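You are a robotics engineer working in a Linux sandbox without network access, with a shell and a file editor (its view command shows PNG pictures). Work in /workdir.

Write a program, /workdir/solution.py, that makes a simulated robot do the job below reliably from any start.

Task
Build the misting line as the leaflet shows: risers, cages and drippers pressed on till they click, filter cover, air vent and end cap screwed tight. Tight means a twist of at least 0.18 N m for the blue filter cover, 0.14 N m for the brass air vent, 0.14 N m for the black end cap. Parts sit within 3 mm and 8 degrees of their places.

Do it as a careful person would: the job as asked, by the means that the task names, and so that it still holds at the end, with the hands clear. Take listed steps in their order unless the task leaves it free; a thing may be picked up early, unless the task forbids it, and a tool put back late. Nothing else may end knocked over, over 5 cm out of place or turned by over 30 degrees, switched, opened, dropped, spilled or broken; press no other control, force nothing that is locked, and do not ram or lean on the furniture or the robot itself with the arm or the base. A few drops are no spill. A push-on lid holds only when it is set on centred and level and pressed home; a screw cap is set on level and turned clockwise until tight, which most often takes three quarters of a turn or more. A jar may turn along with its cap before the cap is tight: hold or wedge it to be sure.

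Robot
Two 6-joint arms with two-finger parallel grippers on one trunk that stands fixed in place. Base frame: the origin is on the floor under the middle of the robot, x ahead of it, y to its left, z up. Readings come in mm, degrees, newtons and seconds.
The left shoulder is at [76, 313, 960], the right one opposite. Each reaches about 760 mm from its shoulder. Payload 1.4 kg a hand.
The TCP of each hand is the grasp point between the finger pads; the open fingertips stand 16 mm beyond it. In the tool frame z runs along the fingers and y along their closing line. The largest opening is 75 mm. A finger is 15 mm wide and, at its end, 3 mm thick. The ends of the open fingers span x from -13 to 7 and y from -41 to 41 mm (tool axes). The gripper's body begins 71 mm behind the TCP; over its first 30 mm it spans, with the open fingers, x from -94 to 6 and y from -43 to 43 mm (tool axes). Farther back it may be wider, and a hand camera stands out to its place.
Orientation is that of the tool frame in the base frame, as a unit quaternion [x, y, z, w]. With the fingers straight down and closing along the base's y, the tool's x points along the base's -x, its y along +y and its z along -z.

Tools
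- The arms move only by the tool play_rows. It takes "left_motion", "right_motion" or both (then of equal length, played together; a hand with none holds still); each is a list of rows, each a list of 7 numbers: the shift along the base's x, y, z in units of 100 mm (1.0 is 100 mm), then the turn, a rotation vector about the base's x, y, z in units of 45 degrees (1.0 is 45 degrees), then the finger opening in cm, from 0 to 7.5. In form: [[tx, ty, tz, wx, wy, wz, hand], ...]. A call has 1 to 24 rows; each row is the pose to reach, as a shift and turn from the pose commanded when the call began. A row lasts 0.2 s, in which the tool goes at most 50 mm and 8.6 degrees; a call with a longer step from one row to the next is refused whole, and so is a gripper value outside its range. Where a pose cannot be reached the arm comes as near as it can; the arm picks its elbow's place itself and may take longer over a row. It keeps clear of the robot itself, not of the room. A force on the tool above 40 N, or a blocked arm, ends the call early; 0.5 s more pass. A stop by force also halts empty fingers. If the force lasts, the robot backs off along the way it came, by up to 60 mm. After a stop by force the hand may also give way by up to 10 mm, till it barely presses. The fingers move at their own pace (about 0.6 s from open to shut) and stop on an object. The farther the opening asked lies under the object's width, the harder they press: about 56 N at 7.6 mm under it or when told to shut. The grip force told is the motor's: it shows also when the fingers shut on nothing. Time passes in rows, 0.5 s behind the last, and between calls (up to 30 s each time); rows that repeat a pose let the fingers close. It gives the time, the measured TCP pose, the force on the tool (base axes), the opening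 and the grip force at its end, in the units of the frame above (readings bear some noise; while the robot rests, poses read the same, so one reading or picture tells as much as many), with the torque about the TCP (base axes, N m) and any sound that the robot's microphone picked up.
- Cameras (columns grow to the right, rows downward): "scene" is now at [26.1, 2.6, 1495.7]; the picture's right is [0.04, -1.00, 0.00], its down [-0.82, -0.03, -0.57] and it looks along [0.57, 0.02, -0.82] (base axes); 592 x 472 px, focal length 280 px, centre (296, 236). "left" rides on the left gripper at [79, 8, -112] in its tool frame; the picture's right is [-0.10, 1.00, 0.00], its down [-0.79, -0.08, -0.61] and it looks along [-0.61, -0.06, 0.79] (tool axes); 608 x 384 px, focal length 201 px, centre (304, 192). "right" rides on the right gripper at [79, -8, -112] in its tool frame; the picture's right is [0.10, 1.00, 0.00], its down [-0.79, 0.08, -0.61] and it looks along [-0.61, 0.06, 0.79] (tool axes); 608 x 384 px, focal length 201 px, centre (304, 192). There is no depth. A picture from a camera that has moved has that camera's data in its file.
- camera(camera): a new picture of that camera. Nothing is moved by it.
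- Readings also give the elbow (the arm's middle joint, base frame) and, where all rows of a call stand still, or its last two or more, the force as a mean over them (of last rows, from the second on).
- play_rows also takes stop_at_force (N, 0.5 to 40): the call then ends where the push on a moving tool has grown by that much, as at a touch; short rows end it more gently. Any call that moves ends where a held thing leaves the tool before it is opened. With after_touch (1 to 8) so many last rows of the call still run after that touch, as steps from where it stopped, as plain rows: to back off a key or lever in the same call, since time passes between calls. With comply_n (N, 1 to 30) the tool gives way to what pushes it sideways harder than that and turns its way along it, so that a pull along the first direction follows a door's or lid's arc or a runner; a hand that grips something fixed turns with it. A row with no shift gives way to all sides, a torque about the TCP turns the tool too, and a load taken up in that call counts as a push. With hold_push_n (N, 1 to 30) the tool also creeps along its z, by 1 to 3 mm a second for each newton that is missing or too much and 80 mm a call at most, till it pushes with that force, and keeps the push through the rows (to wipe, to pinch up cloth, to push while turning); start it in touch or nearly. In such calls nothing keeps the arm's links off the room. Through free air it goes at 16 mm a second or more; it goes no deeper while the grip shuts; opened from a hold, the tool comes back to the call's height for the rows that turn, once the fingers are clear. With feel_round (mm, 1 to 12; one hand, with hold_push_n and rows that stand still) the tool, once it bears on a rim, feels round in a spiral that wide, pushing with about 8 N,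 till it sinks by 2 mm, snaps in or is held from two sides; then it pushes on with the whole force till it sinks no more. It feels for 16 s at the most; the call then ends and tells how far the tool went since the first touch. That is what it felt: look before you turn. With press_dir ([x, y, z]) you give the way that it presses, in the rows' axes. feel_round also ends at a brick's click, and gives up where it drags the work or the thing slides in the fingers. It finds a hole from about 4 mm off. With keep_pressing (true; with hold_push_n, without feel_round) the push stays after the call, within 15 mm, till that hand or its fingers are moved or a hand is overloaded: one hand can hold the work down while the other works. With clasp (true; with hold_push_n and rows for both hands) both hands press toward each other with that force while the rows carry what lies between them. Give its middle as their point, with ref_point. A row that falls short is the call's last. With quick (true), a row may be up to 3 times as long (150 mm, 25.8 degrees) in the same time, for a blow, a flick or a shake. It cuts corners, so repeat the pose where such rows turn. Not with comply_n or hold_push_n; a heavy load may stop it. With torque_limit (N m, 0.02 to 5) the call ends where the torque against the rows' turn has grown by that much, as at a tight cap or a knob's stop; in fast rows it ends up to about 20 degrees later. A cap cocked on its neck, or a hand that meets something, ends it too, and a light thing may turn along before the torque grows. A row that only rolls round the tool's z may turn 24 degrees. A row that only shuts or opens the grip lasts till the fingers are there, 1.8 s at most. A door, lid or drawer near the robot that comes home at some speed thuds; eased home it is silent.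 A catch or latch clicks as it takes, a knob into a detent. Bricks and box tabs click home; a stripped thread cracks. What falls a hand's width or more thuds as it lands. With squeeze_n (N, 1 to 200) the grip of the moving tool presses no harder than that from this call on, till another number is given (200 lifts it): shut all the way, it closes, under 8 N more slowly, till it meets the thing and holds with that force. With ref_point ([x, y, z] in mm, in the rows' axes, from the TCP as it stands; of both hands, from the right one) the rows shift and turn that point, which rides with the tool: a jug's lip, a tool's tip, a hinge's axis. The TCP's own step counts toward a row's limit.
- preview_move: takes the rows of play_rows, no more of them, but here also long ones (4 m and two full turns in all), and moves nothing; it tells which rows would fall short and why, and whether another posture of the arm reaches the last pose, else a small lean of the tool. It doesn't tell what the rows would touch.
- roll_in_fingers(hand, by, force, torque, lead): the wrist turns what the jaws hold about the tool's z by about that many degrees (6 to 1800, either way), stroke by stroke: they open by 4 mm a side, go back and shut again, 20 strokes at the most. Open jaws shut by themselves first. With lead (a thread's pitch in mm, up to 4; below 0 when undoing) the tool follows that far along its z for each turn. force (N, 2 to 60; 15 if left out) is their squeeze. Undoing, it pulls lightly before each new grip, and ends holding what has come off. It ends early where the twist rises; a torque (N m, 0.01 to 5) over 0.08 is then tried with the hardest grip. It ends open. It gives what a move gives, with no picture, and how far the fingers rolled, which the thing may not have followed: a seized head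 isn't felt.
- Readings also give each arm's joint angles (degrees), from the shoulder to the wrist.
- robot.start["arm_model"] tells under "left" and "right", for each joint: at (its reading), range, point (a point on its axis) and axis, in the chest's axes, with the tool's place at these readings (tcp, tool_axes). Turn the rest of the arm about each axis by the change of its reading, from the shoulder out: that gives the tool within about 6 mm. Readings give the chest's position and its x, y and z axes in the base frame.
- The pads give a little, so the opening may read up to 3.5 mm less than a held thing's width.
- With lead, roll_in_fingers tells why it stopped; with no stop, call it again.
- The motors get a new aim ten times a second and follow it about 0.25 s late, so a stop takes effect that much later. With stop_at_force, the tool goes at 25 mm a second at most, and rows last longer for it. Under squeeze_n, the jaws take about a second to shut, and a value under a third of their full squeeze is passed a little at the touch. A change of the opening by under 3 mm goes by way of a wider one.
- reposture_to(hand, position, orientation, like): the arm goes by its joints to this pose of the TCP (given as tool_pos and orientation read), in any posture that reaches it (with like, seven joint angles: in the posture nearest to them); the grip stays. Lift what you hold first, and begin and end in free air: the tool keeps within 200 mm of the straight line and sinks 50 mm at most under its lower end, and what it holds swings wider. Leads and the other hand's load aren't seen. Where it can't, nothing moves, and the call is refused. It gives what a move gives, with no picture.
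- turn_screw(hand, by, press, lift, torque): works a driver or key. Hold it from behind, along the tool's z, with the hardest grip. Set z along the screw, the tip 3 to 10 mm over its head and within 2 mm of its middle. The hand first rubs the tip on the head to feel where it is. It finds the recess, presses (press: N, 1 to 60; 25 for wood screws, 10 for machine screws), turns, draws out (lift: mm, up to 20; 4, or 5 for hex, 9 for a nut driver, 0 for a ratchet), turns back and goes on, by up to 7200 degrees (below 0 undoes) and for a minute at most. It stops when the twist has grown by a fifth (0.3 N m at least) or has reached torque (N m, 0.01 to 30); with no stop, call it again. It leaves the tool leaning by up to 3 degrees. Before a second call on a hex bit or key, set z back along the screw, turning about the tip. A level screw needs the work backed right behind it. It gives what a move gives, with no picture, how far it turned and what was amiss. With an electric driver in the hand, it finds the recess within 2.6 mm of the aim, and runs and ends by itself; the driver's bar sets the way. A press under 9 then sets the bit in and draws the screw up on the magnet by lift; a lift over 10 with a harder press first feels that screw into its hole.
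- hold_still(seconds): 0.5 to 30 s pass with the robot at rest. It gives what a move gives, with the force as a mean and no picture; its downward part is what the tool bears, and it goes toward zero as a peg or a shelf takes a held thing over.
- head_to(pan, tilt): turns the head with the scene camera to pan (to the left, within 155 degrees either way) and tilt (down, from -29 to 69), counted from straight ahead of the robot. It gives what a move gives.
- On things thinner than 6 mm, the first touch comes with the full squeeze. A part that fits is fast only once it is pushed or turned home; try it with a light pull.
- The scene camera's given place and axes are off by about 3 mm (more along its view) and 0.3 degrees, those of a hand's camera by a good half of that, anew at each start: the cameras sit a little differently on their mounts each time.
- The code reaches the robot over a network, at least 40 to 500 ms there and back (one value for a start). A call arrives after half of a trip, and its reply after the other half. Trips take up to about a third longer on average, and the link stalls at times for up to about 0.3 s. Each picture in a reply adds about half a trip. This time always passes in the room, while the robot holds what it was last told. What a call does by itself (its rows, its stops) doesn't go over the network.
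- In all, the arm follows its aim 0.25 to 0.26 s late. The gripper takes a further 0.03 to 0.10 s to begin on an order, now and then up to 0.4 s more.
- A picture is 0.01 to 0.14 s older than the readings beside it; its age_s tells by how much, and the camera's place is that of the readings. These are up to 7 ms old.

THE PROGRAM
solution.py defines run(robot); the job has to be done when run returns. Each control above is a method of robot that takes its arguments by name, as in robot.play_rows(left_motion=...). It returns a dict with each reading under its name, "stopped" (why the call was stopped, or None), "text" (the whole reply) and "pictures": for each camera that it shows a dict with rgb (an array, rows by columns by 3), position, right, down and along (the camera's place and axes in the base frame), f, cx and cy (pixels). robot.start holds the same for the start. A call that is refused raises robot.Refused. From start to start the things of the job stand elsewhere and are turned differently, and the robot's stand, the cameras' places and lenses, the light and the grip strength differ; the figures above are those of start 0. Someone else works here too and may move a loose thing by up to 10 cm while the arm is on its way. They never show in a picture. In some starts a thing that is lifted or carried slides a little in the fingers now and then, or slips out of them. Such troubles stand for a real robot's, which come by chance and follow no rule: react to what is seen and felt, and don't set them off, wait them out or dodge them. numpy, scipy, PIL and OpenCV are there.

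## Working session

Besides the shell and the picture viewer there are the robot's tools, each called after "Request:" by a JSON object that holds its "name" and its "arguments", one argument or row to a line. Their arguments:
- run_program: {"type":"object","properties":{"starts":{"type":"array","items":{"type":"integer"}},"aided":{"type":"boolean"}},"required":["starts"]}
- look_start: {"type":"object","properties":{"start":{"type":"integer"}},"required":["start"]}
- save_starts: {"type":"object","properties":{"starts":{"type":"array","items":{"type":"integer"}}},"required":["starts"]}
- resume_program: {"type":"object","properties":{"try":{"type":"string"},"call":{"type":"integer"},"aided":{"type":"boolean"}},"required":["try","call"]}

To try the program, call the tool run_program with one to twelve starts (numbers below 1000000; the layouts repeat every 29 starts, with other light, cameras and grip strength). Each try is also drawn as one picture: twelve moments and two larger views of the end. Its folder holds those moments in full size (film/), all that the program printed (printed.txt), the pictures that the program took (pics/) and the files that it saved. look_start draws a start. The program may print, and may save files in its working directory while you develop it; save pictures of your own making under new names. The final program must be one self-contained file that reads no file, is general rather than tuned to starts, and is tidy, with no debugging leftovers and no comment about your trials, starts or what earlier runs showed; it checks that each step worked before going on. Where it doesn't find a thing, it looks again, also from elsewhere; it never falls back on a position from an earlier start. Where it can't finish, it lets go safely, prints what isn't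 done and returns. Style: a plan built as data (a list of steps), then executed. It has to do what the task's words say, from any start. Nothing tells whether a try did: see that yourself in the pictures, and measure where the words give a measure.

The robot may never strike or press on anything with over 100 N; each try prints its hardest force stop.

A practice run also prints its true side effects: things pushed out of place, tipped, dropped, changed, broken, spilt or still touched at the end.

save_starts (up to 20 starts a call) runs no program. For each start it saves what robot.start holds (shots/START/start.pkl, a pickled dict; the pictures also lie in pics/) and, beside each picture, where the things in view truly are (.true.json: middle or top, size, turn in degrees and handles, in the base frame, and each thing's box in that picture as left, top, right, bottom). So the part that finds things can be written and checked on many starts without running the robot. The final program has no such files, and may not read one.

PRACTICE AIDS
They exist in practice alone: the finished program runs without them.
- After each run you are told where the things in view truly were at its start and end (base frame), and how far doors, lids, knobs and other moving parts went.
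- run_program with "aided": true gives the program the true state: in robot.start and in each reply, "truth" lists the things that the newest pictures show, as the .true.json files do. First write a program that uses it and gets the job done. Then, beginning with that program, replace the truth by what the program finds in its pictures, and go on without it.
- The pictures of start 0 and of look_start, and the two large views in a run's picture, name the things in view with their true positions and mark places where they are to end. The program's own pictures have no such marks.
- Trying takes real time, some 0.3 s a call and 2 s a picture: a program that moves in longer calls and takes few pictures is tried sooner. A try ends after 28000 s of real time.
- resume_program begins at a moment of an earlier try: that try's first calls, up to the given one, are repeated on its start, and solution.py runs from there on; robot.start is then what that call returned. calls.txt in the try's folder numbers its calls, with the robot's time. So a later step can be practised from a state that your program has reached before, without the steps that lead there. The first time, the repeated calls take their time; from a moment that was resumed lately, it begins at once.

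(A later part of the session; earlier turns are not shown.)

View /workdir/tmp/a.png

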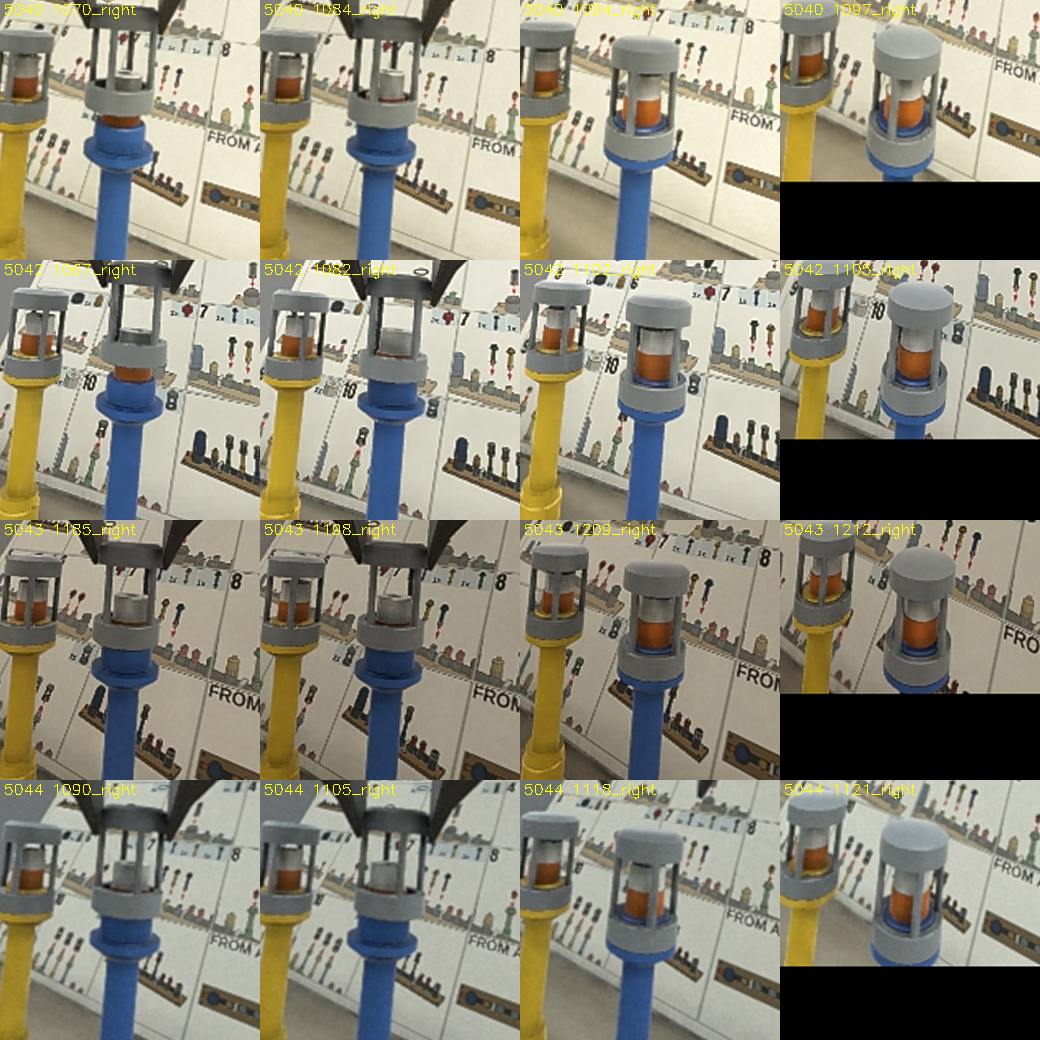

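```bash
cd /workdir; for r in 5023 5043 5044; do echo == $r; grep -n -B6 -A6 "isn.t where" runs/049_start$r/log.txt | cut -c1-200; done; echo; grep -B12 -A22 "doesn.t go home" runs/049_start5041/log.txt | cut -c1-220
```

```text
== 5023
257-  [842] in aim=[0.37 0.53 5.4] nod=[-0.41 0.46 -4.1] at=[-0.41 0.46 -4.1] want=[0 0] force=[-0.6 0.8 -0.7] elbow=69.00
258-  [845] push n=2 at=[0.71 0.23 -0.2] force=[-0.3 -0.1 3.7] part=spinner:0.83
259-  [849] left part=spinner:0.83 at=[0.33 -0.06 0.07] lean=[-0.47 -1.7]
260-## blue spinner state 849 t=1866.7 real=1372 cpu=70
261-  [849] way arm=right cost=0.24 angles=[45.0 38.2 25.7] sign=0.71
262-  [853] hover part=spinner:0.04 moved=[-3.4 51.9 0.05]
263:  [853] trouble step=blue spinner what=the spinner isn't where it was
264-  [853] way arm=right cost=0.25 angles=[45.0 42.7 25.7] sign=0.71
265-  [856] hover part=spinner:0.79 moved=[-0.43 -0.05 -0]
266-  [862] around part=spinner:0.66 off=[1.3 0.39 -0.48]
267-  [864] rest off=[-0.73 0.41 -0.13] elbow=100.80
268-  [865] grip width=14.40
269-  [867] held part=spinner:0.61 width=14.40 shift=[0.15 -0.02 0.19 0.24 0.04 -0.24]
== 5043
268-  [876] in aim=[0.04 0.38 0.65] nod=[-0.18 -0.36 -1.5] at=[0.15 -0.95 -8.9] want=[0 0] force=[4.3 1.9 1.0] elbow=68.40
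269-  [879] push n=2 at=[-0 -0.71 -0.16] force=[-0.3 0.5 3.2] part=nozzle:0.71
270-  [883] left part=nozzle:0.58 at=[-0.3 -0.13 -0.3] lean=[-0.61 0.23]
271-## green spinner state 883 t=1728.8 real=1275 cpu=63
272-  [883] way arm=left cost=0.10 angles=[45.0 -42.9 -19.5] sign=0.71
273-  [886] hover part=spinner:0.01 moved=[27.8 -63.5 -0.41]
274:  [886] trouble step=green spinner what=the spinner isn't where it was
275-  [886] way arm=left cost=0.10 angles=[45.0 -46.0 -19.5] sign=0.71
276-  [889] hover part=spinner:0.78 moved=[-0.54 0.6 -0]
277-  [894] around part=spinner:0.72 off=[0.79 1.3 -1.8]
278-  [896] rest off=[0.19 -0.31 -0.09] elbow=109.70
279-  [897] grip width=13.90
280-  [899] held part=spinner:0.64 width=13.90 shift=[0.1 -0.05 0.01 0.08 0.38 -0.08]
== 5044
247-  [803] in aim=[0.62 -0.29 1.6] nod=[0.41 -0.35 -3.6] at=[0.41 -0.35 -3.6] want=[0 0] force=[-0.2 -0.6 0.2] elbow=66.40
248-  [806] push n=2 at=[-0.18 1.1 -0.13] force=[-2.8 -1.0 1.3] part=nozzle:0.60
249-  [810] left part=nozzle:0.86 at=[0.27 0.15 0.23] lean=[0.27 -0.23]
250-## green spinner state 810 t=1737.4 real=1247 cpu=70
251-  [810] way arm=left cost=0.10 angles=[45.0 -43.4 -20.3] sign=0.71
252-  [814] hover part=spinner:0.00 moved=[-38.2 39.6 -0.06]
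253:  [814] trouble step=green spinner what=the spinner isn't where it was
254-  [814] way arm=left cost=0.10 angles=[45.0 -43.0 -20.3] sign=0.71
255-  [817] hover part=spinner:0.82 moved=[0.54 -0.16 -0.01]
256-  [823] around part=spinner:0.75 off=[-1.9 -0.84 -1.1]
257-  [824] rest off=[-0.45 0.08 -0.24] elbow=130.70
258-  [825] grip width=14.30
259-  [827] held part=spinner:0.64 width=14.30 shift=[0 0.01 0.1 0.04 -0.26 -0.04]

## end cap state 244 t=513.3 real=430 cpu=24
  [244] way arm=right cost=1.20 angles=[50.0 32.0 13.5] sign=0.77
  [247] hover part=end cap:0.71 moved=[-0.01 0.24 0.17]
  [252] around part=end cap:0.59 off=[0.3 -0.13 -0.34]
  [252] rest off=[0.3 -0.13 -0.34] elbow=142.50
  [253] grip width=32.00
  [255] held part=end cap:0.73 width=32.00 shift=[1.1 0.14 0.32 -0.14 0.72 0.16]
  [258] held part=end cap:0.68 width=32.00 shift=[0.12 -0 -0.11 0.03 0.31 -0.03]
  [260] held part=end cap:0.60 width=32.00 shift=[-0.27 -0.14 1.6 0.34 2.0 -0.43]
  [266] in aim=[-0.56 -0.23 -0.62] nod=[-0.3 -0.24 -1.2] at=[-0.21 0.01 -3.3] want=[0 0] force=[1.7 0.5 1.1] elbow=89.70
  [269] push n=2 at=[-0.66 3.0 -0.54] force=[1.6 1.8 1.0] part=end cap:0.71
  [271] push n=4 at=[-0.79 3.4 -0.56] force=[-0.4 0 4.2] part=end cap:0.70
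  [271] trouble step=end cap what=the end cap doesn't go home
  [277] held part=end cap:0.72 width=32.00 shift=[0.22 -0.06 -0.29 0.11 0.22 -0.14]
  [281] held part=end cap:0.68 width=32.00 shift=[0.05 -0.02 -0.19 0.04 -0.09 -0.05]
  [286] in aim=[0.41 -0.07 2.6] nod=[-1.2 -0.87 -5.7] at=[-1.2 -0.87 -5.7] want=[0 0] force=[-2.4 -1.9 0.8] elbow=86.30
  [289] push n=2 at=[0.57 -1.7 0.63] force=[-1.4 0 4.2] part=end cap:0.75
  [291] stroke range=[-41.2 68.8] tilt=50.74
  [299] turn turned=106.20 part=end cap:0.66 at=[0.09 -0.06 5.9] off=[-2.1 -0.5 -3.0] torque=[-0.11 0.12 0.08] force=[-0.2 -0.6 1.0] w=32.00
  [308] turn turned=211.55 part=end cap:0.70 at=[0.16 -0.01 5.0] off=[-2.0 -1.0 -2.9] torque=[-0.48 0.32 0.1] force=[2.2 0.4 0.7] w=32.40
  [315] turn turned=318.27 part=end cap:0.70 at=[0.16 -0.01 4.4] off=[-1.6 -0.11 -2.8] torque=[-0.03 -0.37 0.05] force=[-2.0 -1.1 0.4] w=32.00
  [322] turn turned=425.14 part=end cap:0.70 at=[0.16 -0.01 3.8] off=[-0.51 -3.1 -0.6] torque=[-0.07 0 -0.01] force=[-4.7 -2.7 3.3] w=32.40
  [330] turn turned=531.12 part=end cap:0.59 at=[0.18 0.02 3.3] off=[-2.4 -0.99 -0.85] torque=[-0.3 0.15 0] force=[0 0.7 1.6] w=31.60
  [340] turn turned=638.09 part=end cap:0.59 at=[0.18 0.02 2.7] off=[-3.1 0.71 -2.1] torque=[-0.06 -0.19 0.04] force=[-3.9 -1.4 1.8] w=32.40
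  [348] turn turned=744.98 part=end cap:0.59 at=[0.18 0.02 2.1] off=[-2.9 -1.4 -2.1] torque=[-0.33 0.02 -0.01] force=[-1.3 1.0 3.2] w=32.00
  [357] turn turned=850.91 part=end cap:0.59 at=[0.18 0.02 1.5] off=[-3.1 -0.1 -3.1] torque=[-0.2 0.19 0.03] force=[-0.2 -1.0 1.0] w=32.40
  [366] tighten heading=53.53 torque=[-0.03 0.19 0.01]
  [367] tighten heading=50.99 torque=[0 0.22 0.02]
  [368] tighten heading=48.63 torque=[-0.04 0.14 0.03]
  [369] tighten heading=46.33 torque=[-0.05 0.08 0.01]
  [371] tighten heading=-11.06 torque=[-0.33 -0.07 -0.01]
  [372] tighten heading=-13.45 torque=[-0.49 0.08 0.01]
  [373] tighten heading=-15.87 torque=[-0.62 0.06 0.03]
  [374] tighten heading=-18.53 torque=[-0.57 0.01 0]
  [375] turn turned=958.09 part=end cap:0.60 at=[0.38 -0.08 -1.0] off=[-2.9 0.71 0.46] torque=[-0.19 0.15 0.05] force=[0.2 0.8 0.6] w=32.00
```

```bash
cd /workdir; head -48 runs/049_start5048/log.txt | cut -c1-200; cat tmp/q.py
```

```text
  [17] survey missing=[]
## seal state 17 t=39.0 real=46 cpu=12
  [17] way arm=left cost=0.00 angles=[35.0 -3.2 -6.9] sign=0.57
  [20] hover part=seal:0.78 moved=[-0.24 0.39 0.16]
  [25] around part=seal:0.69 off=[0.34 0.56 -1.7]
  [27] rest off=[0.79 0.53 0.2] elbow=131.00
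  [28] grip width=52.50
  [30] held part=seal:0.73 width=52.50 shift=[-0.43 -0.02 0.28 0.07 0.87 -0.05]
  [33] held part=seal:0.81 width=52.50 shift=[-0.13 -0.05 0.18 0.07 -0.33 -0.05]
  [36] held part=seal:0.76 width=52.50 shift=[-0.11 -0.02 0.19 0.03 -0.04 -0.02]
  [41] rim aim=[1.4 -0.68 5.0] nod=[0.42 -0.63 0.4] at=[0.3 -1.4 -0.58] want=[0 0] force=[-1.2 0.1 4.5] elbow=75.40
  [48] rim aim=[0.53 -0.48 3.1] nod=[-0.14 -0.21 -0.04] at=[-0.26 -0.23 -0.53] want=[-0.39 0.63] force=[0.1 -0.1 4.8] elbow=76.10
  [51] held part=seal:0.77 width=52.50 shift=[-0.08 -0 0.08 -0.03 -0.04 0.02]
  [56] rim aim=[0.44 0.34 2.9] nod=[0.01 -0.81 -0.45] at=[-0.58 -0.98 -1.3] want=[0.53 0.56] force=[-1.7 1.6 2.3] elbow=75.70
  [60] rim aim=[0.69 -0.53 2.7] nod=[-0.45 -0.66 -0.75] at=[-0.52 -0.97 -1.4] want=[0.79 0.68] force=[-0.6 -0.8 4.0] elbow=76.00
  [63] held part=seal:0.78 width=52.50 shift=[-0.05 -0.02 0.09 0.02 0 -0.01]
  [68] rim aim=[0.9 -0.51 3.0] nod=[-0.17 0.26 -0.47] at=[-0.27 -0.42 -1.3] want=[-0.89 0.35] force=[-3.2 0.6 3.0] elbow=76.20
  [75] rim aim=[1.8 -0.56 7.2] nod=[0.77 0.45 0.34] at=[0.19 1.1 -0.74] want=[1.3 0.6] force=[-1.5 0.4 3.2] elbow=75.00
  [78] held part=seal:0.79 width=52.50 shift=[-0.04 -0.01 0.06 0.01 -0.01 -0.01]
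  [81] rim aim=[0.76 0.19 1.9] nod=[-0.18 0.34 -0.68] at=[-0.38 0.39 -1.4] want=[1.1 0.13] force=[0 0 3.4] elbow=75.40
  [88] rim aim=[0.83 0.2 3.8] nod=[-0.88 0.63 -0.83] at=[-0.98 0.65 -1.3] want=[-0.78 -0.39] force=[-0.7 -0.3 3.9] elbow=76.70
  [91] held part=seal:0.78 width=52.50 shift=[-0.01 -0.01 0.02 0 0 -0]
  [96] rim aim=[0.98 -0.36 3.4] nod=[0.28 -0.49 0.42] at=[-1.1 -0.25 -1.0] want=[-0.56 -0.75] force=[0.4 0.7 1.8] elbow=75.80
  [103] rim aim=[1.2 -0.13 5.5] nod=[0.4 0.06 -0.21] at=[0.23 0.05 -0.61] want=[1.6 -0.41] force=[0 0.7 2.2] elbow=74.90
  [106] held part=seal:0.78 width=52.50 shift=[-0.02 -0.01 0.02 0 -0.01 -0]
  [110] rim aim=[1.6 -0.52 4.6] nod=[1.2 -0.21 -0.45] at=[0.96 0.57 -0.87] want=[-0.73 -0.42] force=[1.5 -0.3 3.0] elbow=75.90
  [117] rim aim=[0.98 -0.3 4.3] nod=[-0.03 0.5 -0.75] at=[-0.11 0.39 -1.3] want=[-1.0 -0.42] force=[-0.9 -0.5 2.9] elbow=76.50
  [120] held part=seal:0.75 width=52.50 shift=[-0.05 0 0.05 -0.01 -0.02 0.01]
  [125] rim aim=[0.66 -0.52 3.6] nod=[-0.69 0.36 -0.5] at=[-1.1 -0.32 -1.3] want=[-0.16 0.67] force=[0.5 -0.5 2.5] elbow=76.30
  [132] rim aim=[0.55 -0.11 4.4] nod=[0.74 0.2 0.13] at=[-0.03 0.65 -1.4] want=[0.29 0.66] force=[-0.2 -1.3 3.6] elbow=75.80
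  [135] put back part=seal:0.75
  [138] held part=seal:0.73 width=52.50 shift=[0.01 0 -0.01 -0.01 -0 0.01]
  [141] held part=seal:0.78 width=52.50 shift=[0.01 0 -0.01 0 0.01 -0]
  [145] in aim=[2.4 -0.29 4.9] nod=[0.37 0.13 -1.3] at=[-0.45 -0.09 -3.4] want=[0 0] force=[0.4 -0.6 1.2] elbow=131.60
  [148] push n=2 at=[0.24 0.64 0.04] force=[-1.9 -0.4 6.0] part=seal:0.61
  [152] trouble step=seal what=the seal doesn't go in
  [152] way arm=left cost=0.00 angles=[35.0 -3.1 -6.8] sign=0.57
  [155] hover part=seal:0.80 moved=[-0.34 0.08 0.27]
  [160] around part=seal:0.67 off=[0.66 -0.18 -1.4]
  [163] rest off=[-0.55 0.08 -0.03] elbow=131.40
  [164] grip width=52.50
  [166] held part=seal:0.79 width=52.50 shift=[-0.12 -0.09 0.2 0.04 1.2 -0.03]
  [169] held part=seal:0.79 width=52.50 shift=[-0.08 -0 0.07 0.05 -0.18 -0.04]
  [172] held part=seal:0.75 width=52.50 shift=[-0.06 -0.01 0.06 0.01 -0.04 -0.01]
  [177] in aim=[1.1 -0.08 4.4] nod=[0.16 0.23 -2.8] at=[-0.21 0.16 -8.1] want=[0 0] force=[0 0.3 1.0] elbow=75.60
  [180] push n=2 at=[0.29 -0.09 2.9] force=[-3.2 0.8 4.0] part=seal:0.32
  [184] left part=seal:0.71 at=[0.11 -0.66 0.11] lean=[0.11 0.08]
## screen state 184 t=266.5 real=225 cpu=18
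import sys; sys.path.insert(0,'/workdir/dev')
from drive import *
import os
run=sys.argv[1]; kinds=sys.argv[2].split(','); a,b=int(sys.argv[3]),int(sys.argv[4])
ns=sorted(int(f[:-4]) for f in os.listdir(f'/workdir/runs/{run}/state'))
prev=None
for n in ns:
    if not a<=n<=b: continue
    g=fix(pickle.load(open(f'/workdir/runs/{run}/state/{n}.pkl','rb')))
    s=' | '.join((f'{b.kind} {np.round(b.pose[:3,3])} az={b.pose[2,2]:.2f} par={getattr(b.parent,"kind",b.parent and "arm")} sure={b.sure} miss={b.misses} sc={b.score and round(b.score,2)}' if b.known else f'{b.kind} unknown fallen={b.fallen}') for k in kinds for b in g.world.of_kind(k))
    if s!=prev: print(n,s)
    prev=s
```

```bash
cd /workdir; grep -A14 "turned=958.09" runs/049_start5041/log.txt | cut -c1-200; sed -n 1,330p tmp/final_v6.py
```

```text
  [375] turn turned=958.09 part=end cap:0.60 at=[0.38 -0.08 -1.0] off=[-2.9 0.71 0.46] torque=[-0.19 0.15 0.05] force=[0.2 0.8 0.6] w=32.00
  [383] tighten heading=63.83 torque=[-0.09 -0.01 0.21]
  [384] tighten heading=61.59 torque=[0.03 0.02 0.2]
  [385] tighten heading=59.37 torque=[0.01 -0.08 0.13]
  [386] tighten heading=56.98 torque=[-0.13 -0.1 0.16]
  [387] tighten heading=54.70 torque=[-0.11 -0.15 0.32]
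  [388] tighten heading=52.93 torque=[-0.01 -0.18 0.47]
  [388] turn turned=974.20 part=end cap:0.60 at=[0.38 -0.08 -1.0] off=[-3.6 0.47 -2.5] torque=[-0.01 -0.18 0.47] force=[-0.9 -2.3 0] w=32.40
  [392] left part=end cap:0.68 at=[-0.02 0.16 0.48] lean=[2.9 -1.9]
## vent state 392 t=869.1 real=707 cpu=34
  [392] way arm=left cost=2.48 angles=[40.0 -18.7 11.2] sign=0.64
  [396] hover part=vent:0.76 moved=[-0.03 0.17 0.02]
  [400] around part=vent:0.62 off=[1.3 0.71 -1.5]
  [402] rest off=[0.04 0.95 -0.07] elbow=136.20
  [403] grip width=23.80
"""Builds the misting line of the leaflet.

The program keeps a model of the table: every part as a simple solid, and the
errors of both arms and all cameras.  A Kalman filter corrects it with the
outlines in each picture.  PLAN, at the end, lists the steps.
Lengths are in mm, angles in radians unless a name says otherwise.
"""
import copy
import functools
import itertools
from collections import namedtuple

import cv2
import numpy as np
from scipy.optimize import minimize
from scipy.spatial import ConvexHull
from scipy.spatial.transform import Rotation

DEG = np.pi / 180
UP = np.array([0.0, 0.0, 1.0])
OVER = np.diag([1.0, -1.0, -1.0])       # upside down
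TABLE = 740.0


# ---------------------------------------------------------------- poses

def unit(v):
    v = np.asarray(v, float)
    return v / np.maximum(np.linalg.norm(v, axis=-1, keepdims=True), 1e-9)


def skew(v):
    return np.array([[0, -v[2], v[1]], [v[2], 0, -v[0]], [-v[1], v[0], 0]])


def rot(v):
    angle = np.sqrt(np.dot(v, v)) + 1e-12
    k = skew(v) / angle
    return np.eye(3) + np.sin(angle) * k + (1 - np.cos(angle)) * k @ k


def turn_of(R):
    return Rotation.from_matrix(R).as_rotvec()


def aiming(a, b):
    """The shortest rotation that takes direction a to direction b."""
    axis = np.cross(a, b)
    return rot(unit(axis) * np.arctan2(np.linalg.norm(axis), np.dot(a, b)))


def pose(t=(0, 0, 0), R=np.eye(3)):
    T = np.eye(4)
    T[:3, :3], T[:3, 3] = R, t
    return T


def inverse(T):
    return pose(-T[:3, 3] @ T[:3, :3], T[:3, :3].T)


def carry(T, points):
    return np.asarray(points, float) @ T[:3, :3].T + T[:3, 3]


def raised(T, height):
    return pose(UP * height) @ T


def adjoint(T):
    R = T[:3, :3]
    return np.block([[R, skew(T[:3, 3]) @ R], [0 * R, R]])


def gap(A, B):
    """Shift and turn that lead from pose A to pose B."""
    return np.r_[B[:3, 3] - A[:3, 3], turn_of(B[:3, :3] @ A[:3, :3].T)]


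def moved(T, step):
    return pose(T[:3, 3] + step[:3], rot(step[3:]) @ T[:3, :3])


def swung(T, point, angle):
    """The pose turned about the plumb line through a point."""
    return pose(point, rot(UP * angle)) @ pose(-point) @ T


def tool_axes(heading, tilt, cant=0.0):
    """Fingers leaning by tilt from straight down: toward the heading and closing level, or cant to its left."""
    return rot(UP * (heading + cant)) @ rot([0, -tilt, 0]) @ rot(-UP * cant) @ np.diag([-1.0, 1.0, -1.0])


def heading_of(T):
    return np.arctan2(-T[0, 1], T[1, 1])


def spread(level, height, lean, yaw=0.0):
    """The covariance of a pose, from deviations in mm and degrees."""
    return np.diag([level, level, height, lean * DEG, lean * DEG, yaw * DEG]) ** 2


# ---------------------------------------------------------------- solids

VAGUE = (np.nan,) * 3       # the colour of what hides things but has no usable outline


class Lathe:
    """A solid of revolution; its profile (r, z[, colour]) runs out, up and in."""

    sky = 0.28      # how much brighter its top is than its sides

    def __init__(self, colour, profile, at=(0, 0, 0), R=np.eye(3)):
        self.at, self.R, self.tone = np.array(at, float), R, colour
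        self.r, self.z = np.array([p[:2] for p in profile], float).T
        self.colours = np.array([p[2] if p[2:] else colour for p in profile[1:]], float)
        self.dr, self.dz = np.diff(self.r), np.diff(self.z)
        self.middle = self.at + R[:, 2] * (self.z.min() + self.z.max()) / 2
        self.size = np.hypot(self.r.max(), np.ptp(self.z) / 2)
        self.corners = np.vstack([self.circle(r, z, 12)[0] for r, z in zip(self.r, self.z)]) @ R.T + at

    @staticmethod
    def circle(r, z, count):
        a = np.arange(count) * 2 * np.pi / count
        return np.c_[r * np.cos(a), r * np.sin(a), z + 0 * a], np.c_[-np.sin(a), np.cos(a), 0 * a]

    def hit(self, eye, rays):
        """Distance, colour and normal where each ray meets the solid."""
        o, d = (eye - self.at) @ self.R, rays @ self.R
        r0, z0, flat = self.r[:-1], self.z[:-1], self.dz == 0
        rise, run = np.where(flat, 1, self.dz), np.where(flat, self.dr, 1)
        k, dz = self.dr / rise, d[:, 2:] + 1e-12
        ro, oo = r0 + k * (o[2] - z0), o[:2] @ o[:2]
        dd, od = (d[:, :2] ** 2).sum(1)[:, None], (d[:, :2] @ o[:2])[:, None]
        a, b = dd - (k * dz) ** 2 + 1e-12, od - ro * k * dz
        root = b * b - a * (oo - ro * ro)
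        t = np.where(flat, (z0 - o[2]) / dz, (-b - np.sign(rise) * np.sqrt(np.abs(root))) / a)
        f = np.where(flat, (np.sqrt(np.abs(oo + t * (2 * od + t * dd))) - r0) / run, (o[2] + t * dz - z0) / rise)
        t = np.where((f >= 0) & (f <= 1) & (t > 1) & (flat | (root > 0)), t, np.inf)
        face, t = t.argmin(1), t.min(1)
        out = unit(o[:2] + np.minimum(t, 1e4)[:, None] * d[:, :2])
        return t, self.colours[face], unit(np.c_[out * self.dz[face, None], -self.dr[face]]) @ self.R.T

    def outline(self, eye, step):
        """Points and tangents of the rims and of the flanks as seen from eye."""
        e = (eye - self.at) @ self.R
        lines = [self.circle(r, z, int(min(2 * np.pi * r / step, 90)))
                 for r, z in zip(self.r, self.z) if r > step]
        for r, z, dr, dz in zip(self.r, self.z, self.dr, self.dz):
            count = int(min(dz / step + 0.3, 40))
            cosine = (r + dr / dz * (e[2] - z)) / np.hypot(e[0], e[1]) if count > 0 else 1
            if abs(cosine) < 1:
                for a in np.arctan2(e[1], e[0]) + np.arccos(cosine) * np.array([1, -1]):
                    out = np.array([np.cos(a), np.sin(a), 0])
                    lines.append(segment(r * out + z * UP, dr * out + dz * UP, count))
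        return [(points @ self.R.T + self.at, along @ self.R.T) for points, along in lines]

    def distance(self, points):
        p = (points - self.at) @ self.R
        wall = self.dz > 0
        out = np.hypot(p[:, :1], p[:, 1:2]) - np.maximum(self.r[:-1], self.r[1:])[wall]
        beyond = np.maximum(self.z[:-1][wall] - p[:, 2:], p[:, 2:] - self.z[1:][wall])
        return np.where((out > 0) & (beyond > 0), np.hypot(out, beyond), np.maximum(out, beyond)).min(1)


class Block:
    """A convex solid, given by its corners."""

    sky = 0.28

    def __init__(self, colour, corners):
        self.corners, self.tone = np.array(corners, float), colour
        self.planes = np.unique(ConvexHull(self.corners).equations.round(5), axis=0)
        on = np.abs(self.corners @ self.planes[:, :3].T + self.planes[:, 3]) < 0.01
        self.edges = [(a, b - a) for (a, i), (b, j) in itertools.combinations(zip(self.corners, on), 2)
                      if (i & j).sum() >= 2]
        self.middle = (self.corners.min(0) + self.corners.max(0)) / 2
        self.size = np.linalg.norm(self.corners - self.middle, axis=1).max()

    def hit(self, eye, rays):
        normals = self.planes[:, :3]
        facing = rays @ normals.T + 1e-12
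        t = -(normals @ eye + self.planes[:, 3]) / facing
        enter = np.where(facing < 0, t, -np.inf)
        first = enter.max(1)
        first[(first > np.where(facing > 0, t, np.inf).min(1)) | (first < 1)] = np.inf
        return first, np.tile(np.array(self.tone, float), (len(rays), 1)), normals[enter.argmax(1)]

    def outline(self, eye, step):
        return [segment(start, run, int(min(np.linalg.norm(run) / step + 0.7, 50))) for start, run in self.edges]

    def distance(self, points):
        return (points @ self.planes[:, :3].T + self.planes[:, 3]).max(1)


def segment(start, run, count):
    return start + (np.arange(count)[:, None] + 0.5) / max(count, 1) * run, np.tile(unit(run), (count, 1))


def box(colour, xs, ys, zs):
    return Block(colour, list(itertools.product(xs, ys, zs)))


def rod(colour, start, end, radius):
    run = np.subtract(end, start)
    length = np.linalg.norm(run)
    return Lathe(colour, [(0, 0), (radius, 0), (radius, length), (0, length)], start, aiming(UP, unit(run)))


def lit(piece, sky):
    piece = copy.copy(piece)
    piece.sky = sky
    return piece


def shade(colour, factor=0.3):
    return tuple(factor * c for c in colour)


# ---------------------------------------------------------------- the kit

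RED, GREEN, BLUE, YELLOW = (185, 62, 55), (62, 135, 62), (62, 98, 172), (215, 180, 55)
ORANGE, BRASS, WOOD, NAVY = (215, 120, 52), (190, 138, 35), (185, 148, 98), (72, 102, 155)
WHITE, GREY, DARK, BLACK = (245, 243, 240), (140, 144, 148), (82, 85, 88), (58, 58, 58)
PINE, PAPER, TABLE_TOP = (160, 131, 92), (215, 212, 196), (150, 141, 124)

# Distance of each socket from the filter, along the line.
FILTER, VENT, END = 0, 72, 400
GREEN_PORT, YELLOW_PORT, BLUE_PORT, RED_PORTS = 130, 190, 250, (303, 345)


def riser(colour):
    return [Lathe(colour, [(0, 0), (3.7, 0), (4.75, 1.5), (4.75, 13.8), (9.5, 13.8), (9.5, 19), (6.75, 19),
                           (6.75, 75.1), (14.7, 75.1), (14.7, 78.2), (10.9, 78.2), (10.9, 87.7), (7.15, 87.7),
                           (7.15, 78, shade(colour)), (0, 78, shade(colour))])]


def cap(colour, bore, depth, outside):
    return Lathe(colour, [(0, depth), (bore, depth, shade(colour, 0.4)), (bore, 0, shade(colour, 0.5))] + outside)


def manifold():
    def neck(x, body, shoulder, thread, top, bore):
        return Lathe(DARK, [(0, 11.4), (body, 11.4), (body, shoulder), (thread, shoulder), (thread, top), (bore, top),
                            (bore, 45, shade(DARK)), (0, 45, shade(DARK))], (x, 0, 0))

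    pieces = [box(shade(WOOD, 0.93), (-59.5, 439.5), (-42.1, 42.1), (0, 11.4)),
              rod(shade(DARK, 0.85), (0, 0, 30), (END, 0, 30), 12), rod(ORANGE, (-52, 0, 30), (0, 0, 30), 8.1),
              neck(FILTER, 26.8, 55.8, 19.7, 72, 13.5), neck(VENT, 12.9, 52, 7.05, 63.1, 4.3),
              neck(END, 16.65, 52, 10.65, 63.9, 7.8)]
    pieces += [box(WHITE, (x - 5, x + 5), (-16.8, 16.8), (11.4, 42.6)) for x in (101, 278)]
    for x, colour in zip((GREEN_PORT, YELLOW_PORT, BLUE_PORT) + RED_PORTS, (GREEN, YELLOW, BLUE, RED, RED)):
        pieces.append(rod(DARK, (x - 13, 0, 30), (x + 13, 0, 30), 14.35))
        pieces.append(Lathe(colour, [(0, 30), (10.4, 30), (10.4, 62), (5.3, 62), (5.3, 48, shade(colour)),
                                     (0, 48, shade(colour))], (x, 0, 0)))
    return pieces


SHAPES = {
    "manifold": manifold(),
    "leaflet": [Block(PAPER, [(x, y, z) for x in (-210, 210) for y, z in ((-96, 0), (97, 0), (49, 265))])],
    "riser block": [lit(box(PINE, (-110, 110), (-22.5, 22.5), (0, 20)), 0.57)],
    "nozzle block": [lit(box(PINE, (-65, 65), (-22.5, 22.5), (0, 20)), 0.57)],
    "seal stand": [Lathe(WOOD, [(0, 0), (24.5, 0), (24.5, 15.7), (18.9, 15.7, shade(WOOD, 0.4)),
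                                (18.9, 19, shade(WOOD, 0.5)), (0, 19)])],
    "seal": [Lathe((175, 70, 58), [(22, 0.4), (27.15, 0.4), (27.15, 3.9), (22, 3.9), (22, 0.4, shade(RED))])],
    "screen": [Lathe(WHITE, [(8.85, 0.5), (12.55, 0.5), (12.55, 7.2), (11.5, 7.2), (11.5, 63, (135, 133, 125)),
                             (12.55, 63), (12.55, 69.9), (8.85, 69.9), (8.85, 0.5, shade(WHITE))])],
    "cover": [cap(NAVY, 20.5, 70, [(27.4, 0), (27.4, 19), (25.5, 19), (24.5, 69.1), (20, 78),
                                   (0, 78, shade(NAVY, 1.2))])],
    "end cap": [cap(BLACK, 11, 13, [(16.7, 0), (16.7, 16.9), (0, 16.9, shade(BLACK, 1.2))])],
    "vent": [cap(BRASS, 7.5, 13, [(13.45, 0), (13.45, 13.2), (12.5, 13.2), (12.5, 33.6), (5, 38), (5, 43.9),
                                  (0, 43.9)])],
    "dripper": [Lathe(RED, [(0, 0), (3.7, 0), (4.75, 1.5), (4.75, 14.4), (11.9, 14.4), (11.9, 26.3), (3.1, 26.3),
                            (2.3, 35.6, BLACK), (0, 35.6, BLACK)])],
    "green riser": riser(GREEN),
    "yellow riser": riser(YELLOW),
    "blue riser": riser(BLUE),
    "nozzle": [Lathe(ORANGE, [(0, 0), (5.5, 0), (7, 2), (7, 10.2), (8.1, 10.2), (8.1, 20), (2.45, 20),
                              (2.45, 26.3), (1.3, 28.1), (0, 28.1)])],
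    "spinner": [Lathe(WHITE, [(3.05, 0), (7.6, 0), (7.6, 10.1, shade(WHITE, 0.76)), (3.05, 10.1),
                              (3.05, 0, shade(WHITE))])],
    "cage": [Lathe(shade(GREY, 0.9), [(11.5, 0), (14.5, 0), (14.5, 8.7), (11.5, 8.7), (11.5, 0, shade(GREY, 0.65))]),
             Lathe(GREY, [(0, 32.8), (14.65, 32.8, shade(GREY, 0.55)), (14.65, 41), (12.4, 42.7, shade(GREY, 1.15)),
                          (0, 42.7, shade(GREY, 1.15))])],
}

# The parts that come in holders, each with the place of its foot there, and those that stand on the table.
PACKED = {"riser block": [("yellow riser", -90, 6), ("blue riser", -45, 6), ("green riser", 0, 6),
                          ("dripper", 45, 6), ("dripper", 90, 6)],
          "nozzle block": [("nozzle", x, 14) for x in (-43.3, 0, 43.3)],
          "seal stand": [("seal", 0, 15.7)]}
LOOSE = ["cover", "vent", "screen"] + ["cage"] * 3 + ["end cap"] + ["spinner"] * 3
REVERSIBLE = ("seal", "screen", "spinner")
YAWS = {"manifold": range(-130, -49, 3), "leaflet": range(-130, -49, 4), "riser block": range(0, 360, 6),
        "nozzle block": range(0, 180, 7)}


# How each part is held: the height on it of the pinch between the fingertips, and its width there.
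GRIPS = {"seal": (1.5, 54.3), "screen": (60, 25), "cover": (48, 50), "end cap": (7, 33.4), "vent": (24, 24.8),
         "dripper": (20, 23.7), "green riser": (85, 21.7), "yellow riser": (85, 21.7), "blue riser": (85, 21.7),
         "nozzle": (15.2, 16.2), "spinner": (5.2, 15.3), "cage": (35, 29.4)}
PINCH = np.array([2.5, 0, 13])      # in the tool's frame


def height_of(kind):
    return max(piece.corners[:, 2].max() for piece in SHAPES[kind])


def hand_shape(width):
    """The two fingers, and the rest of the hand that its camera sees, in the tool's frame."""
    def slab(colour, side, rows):
        return Block(colour, [(x, side * (width / 2 + y), z) for z, far, outer in rows
                              for x in (6.2, far) for y in (0.155 - 0.049 * z, outer)])

    fingers = [slab(BLACK, side, rows) for side in (1, -1) for rows in (
        [(15, -1.9, 2.85), (8, -11.7, 4.05), (-5, -24.3, 6.3), (-12, -30, 7.5)], [(-12, -30, 7.5), (-44, -56, 20.7)])]
    rest = [slab(VAGUE, side, [(-43, -60, 22), (-71, -94, 33)]) for side in (1, -1)]
    rest += [box(VAGUE, (-94, 9), (-46, 46), (-102, -57)), rod(VAGUE, (-44, 0, -240), (-44, 0, -100), 33)]
    return fingers, rest


@functools.lru_cache(maxsize=None)
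def hand_points(width, lens_y):
    """Points on the edges and faces of the whole hand, to test it for room."""
    fingers, rest = hand_shape(width)
    backs = [Block(VAGUE, [(x, side * (width / 2 + y), z) for x, z, outer in ((-7, 15, 3), (-21, 0, 6), (-94, -56, 26))
                           for y in (2, outer)] + [(6, side * (width / 2 + 2), -56)]) for side in (1, -1)]
    lens = Block(VAGUE, [(x, lens_y + side * y, z) for side in (1, -1)
                         for x, y, z in ((68, 25, -118), (88, 10, -104), (103, 6, -123), (85, 25, -138))])
```

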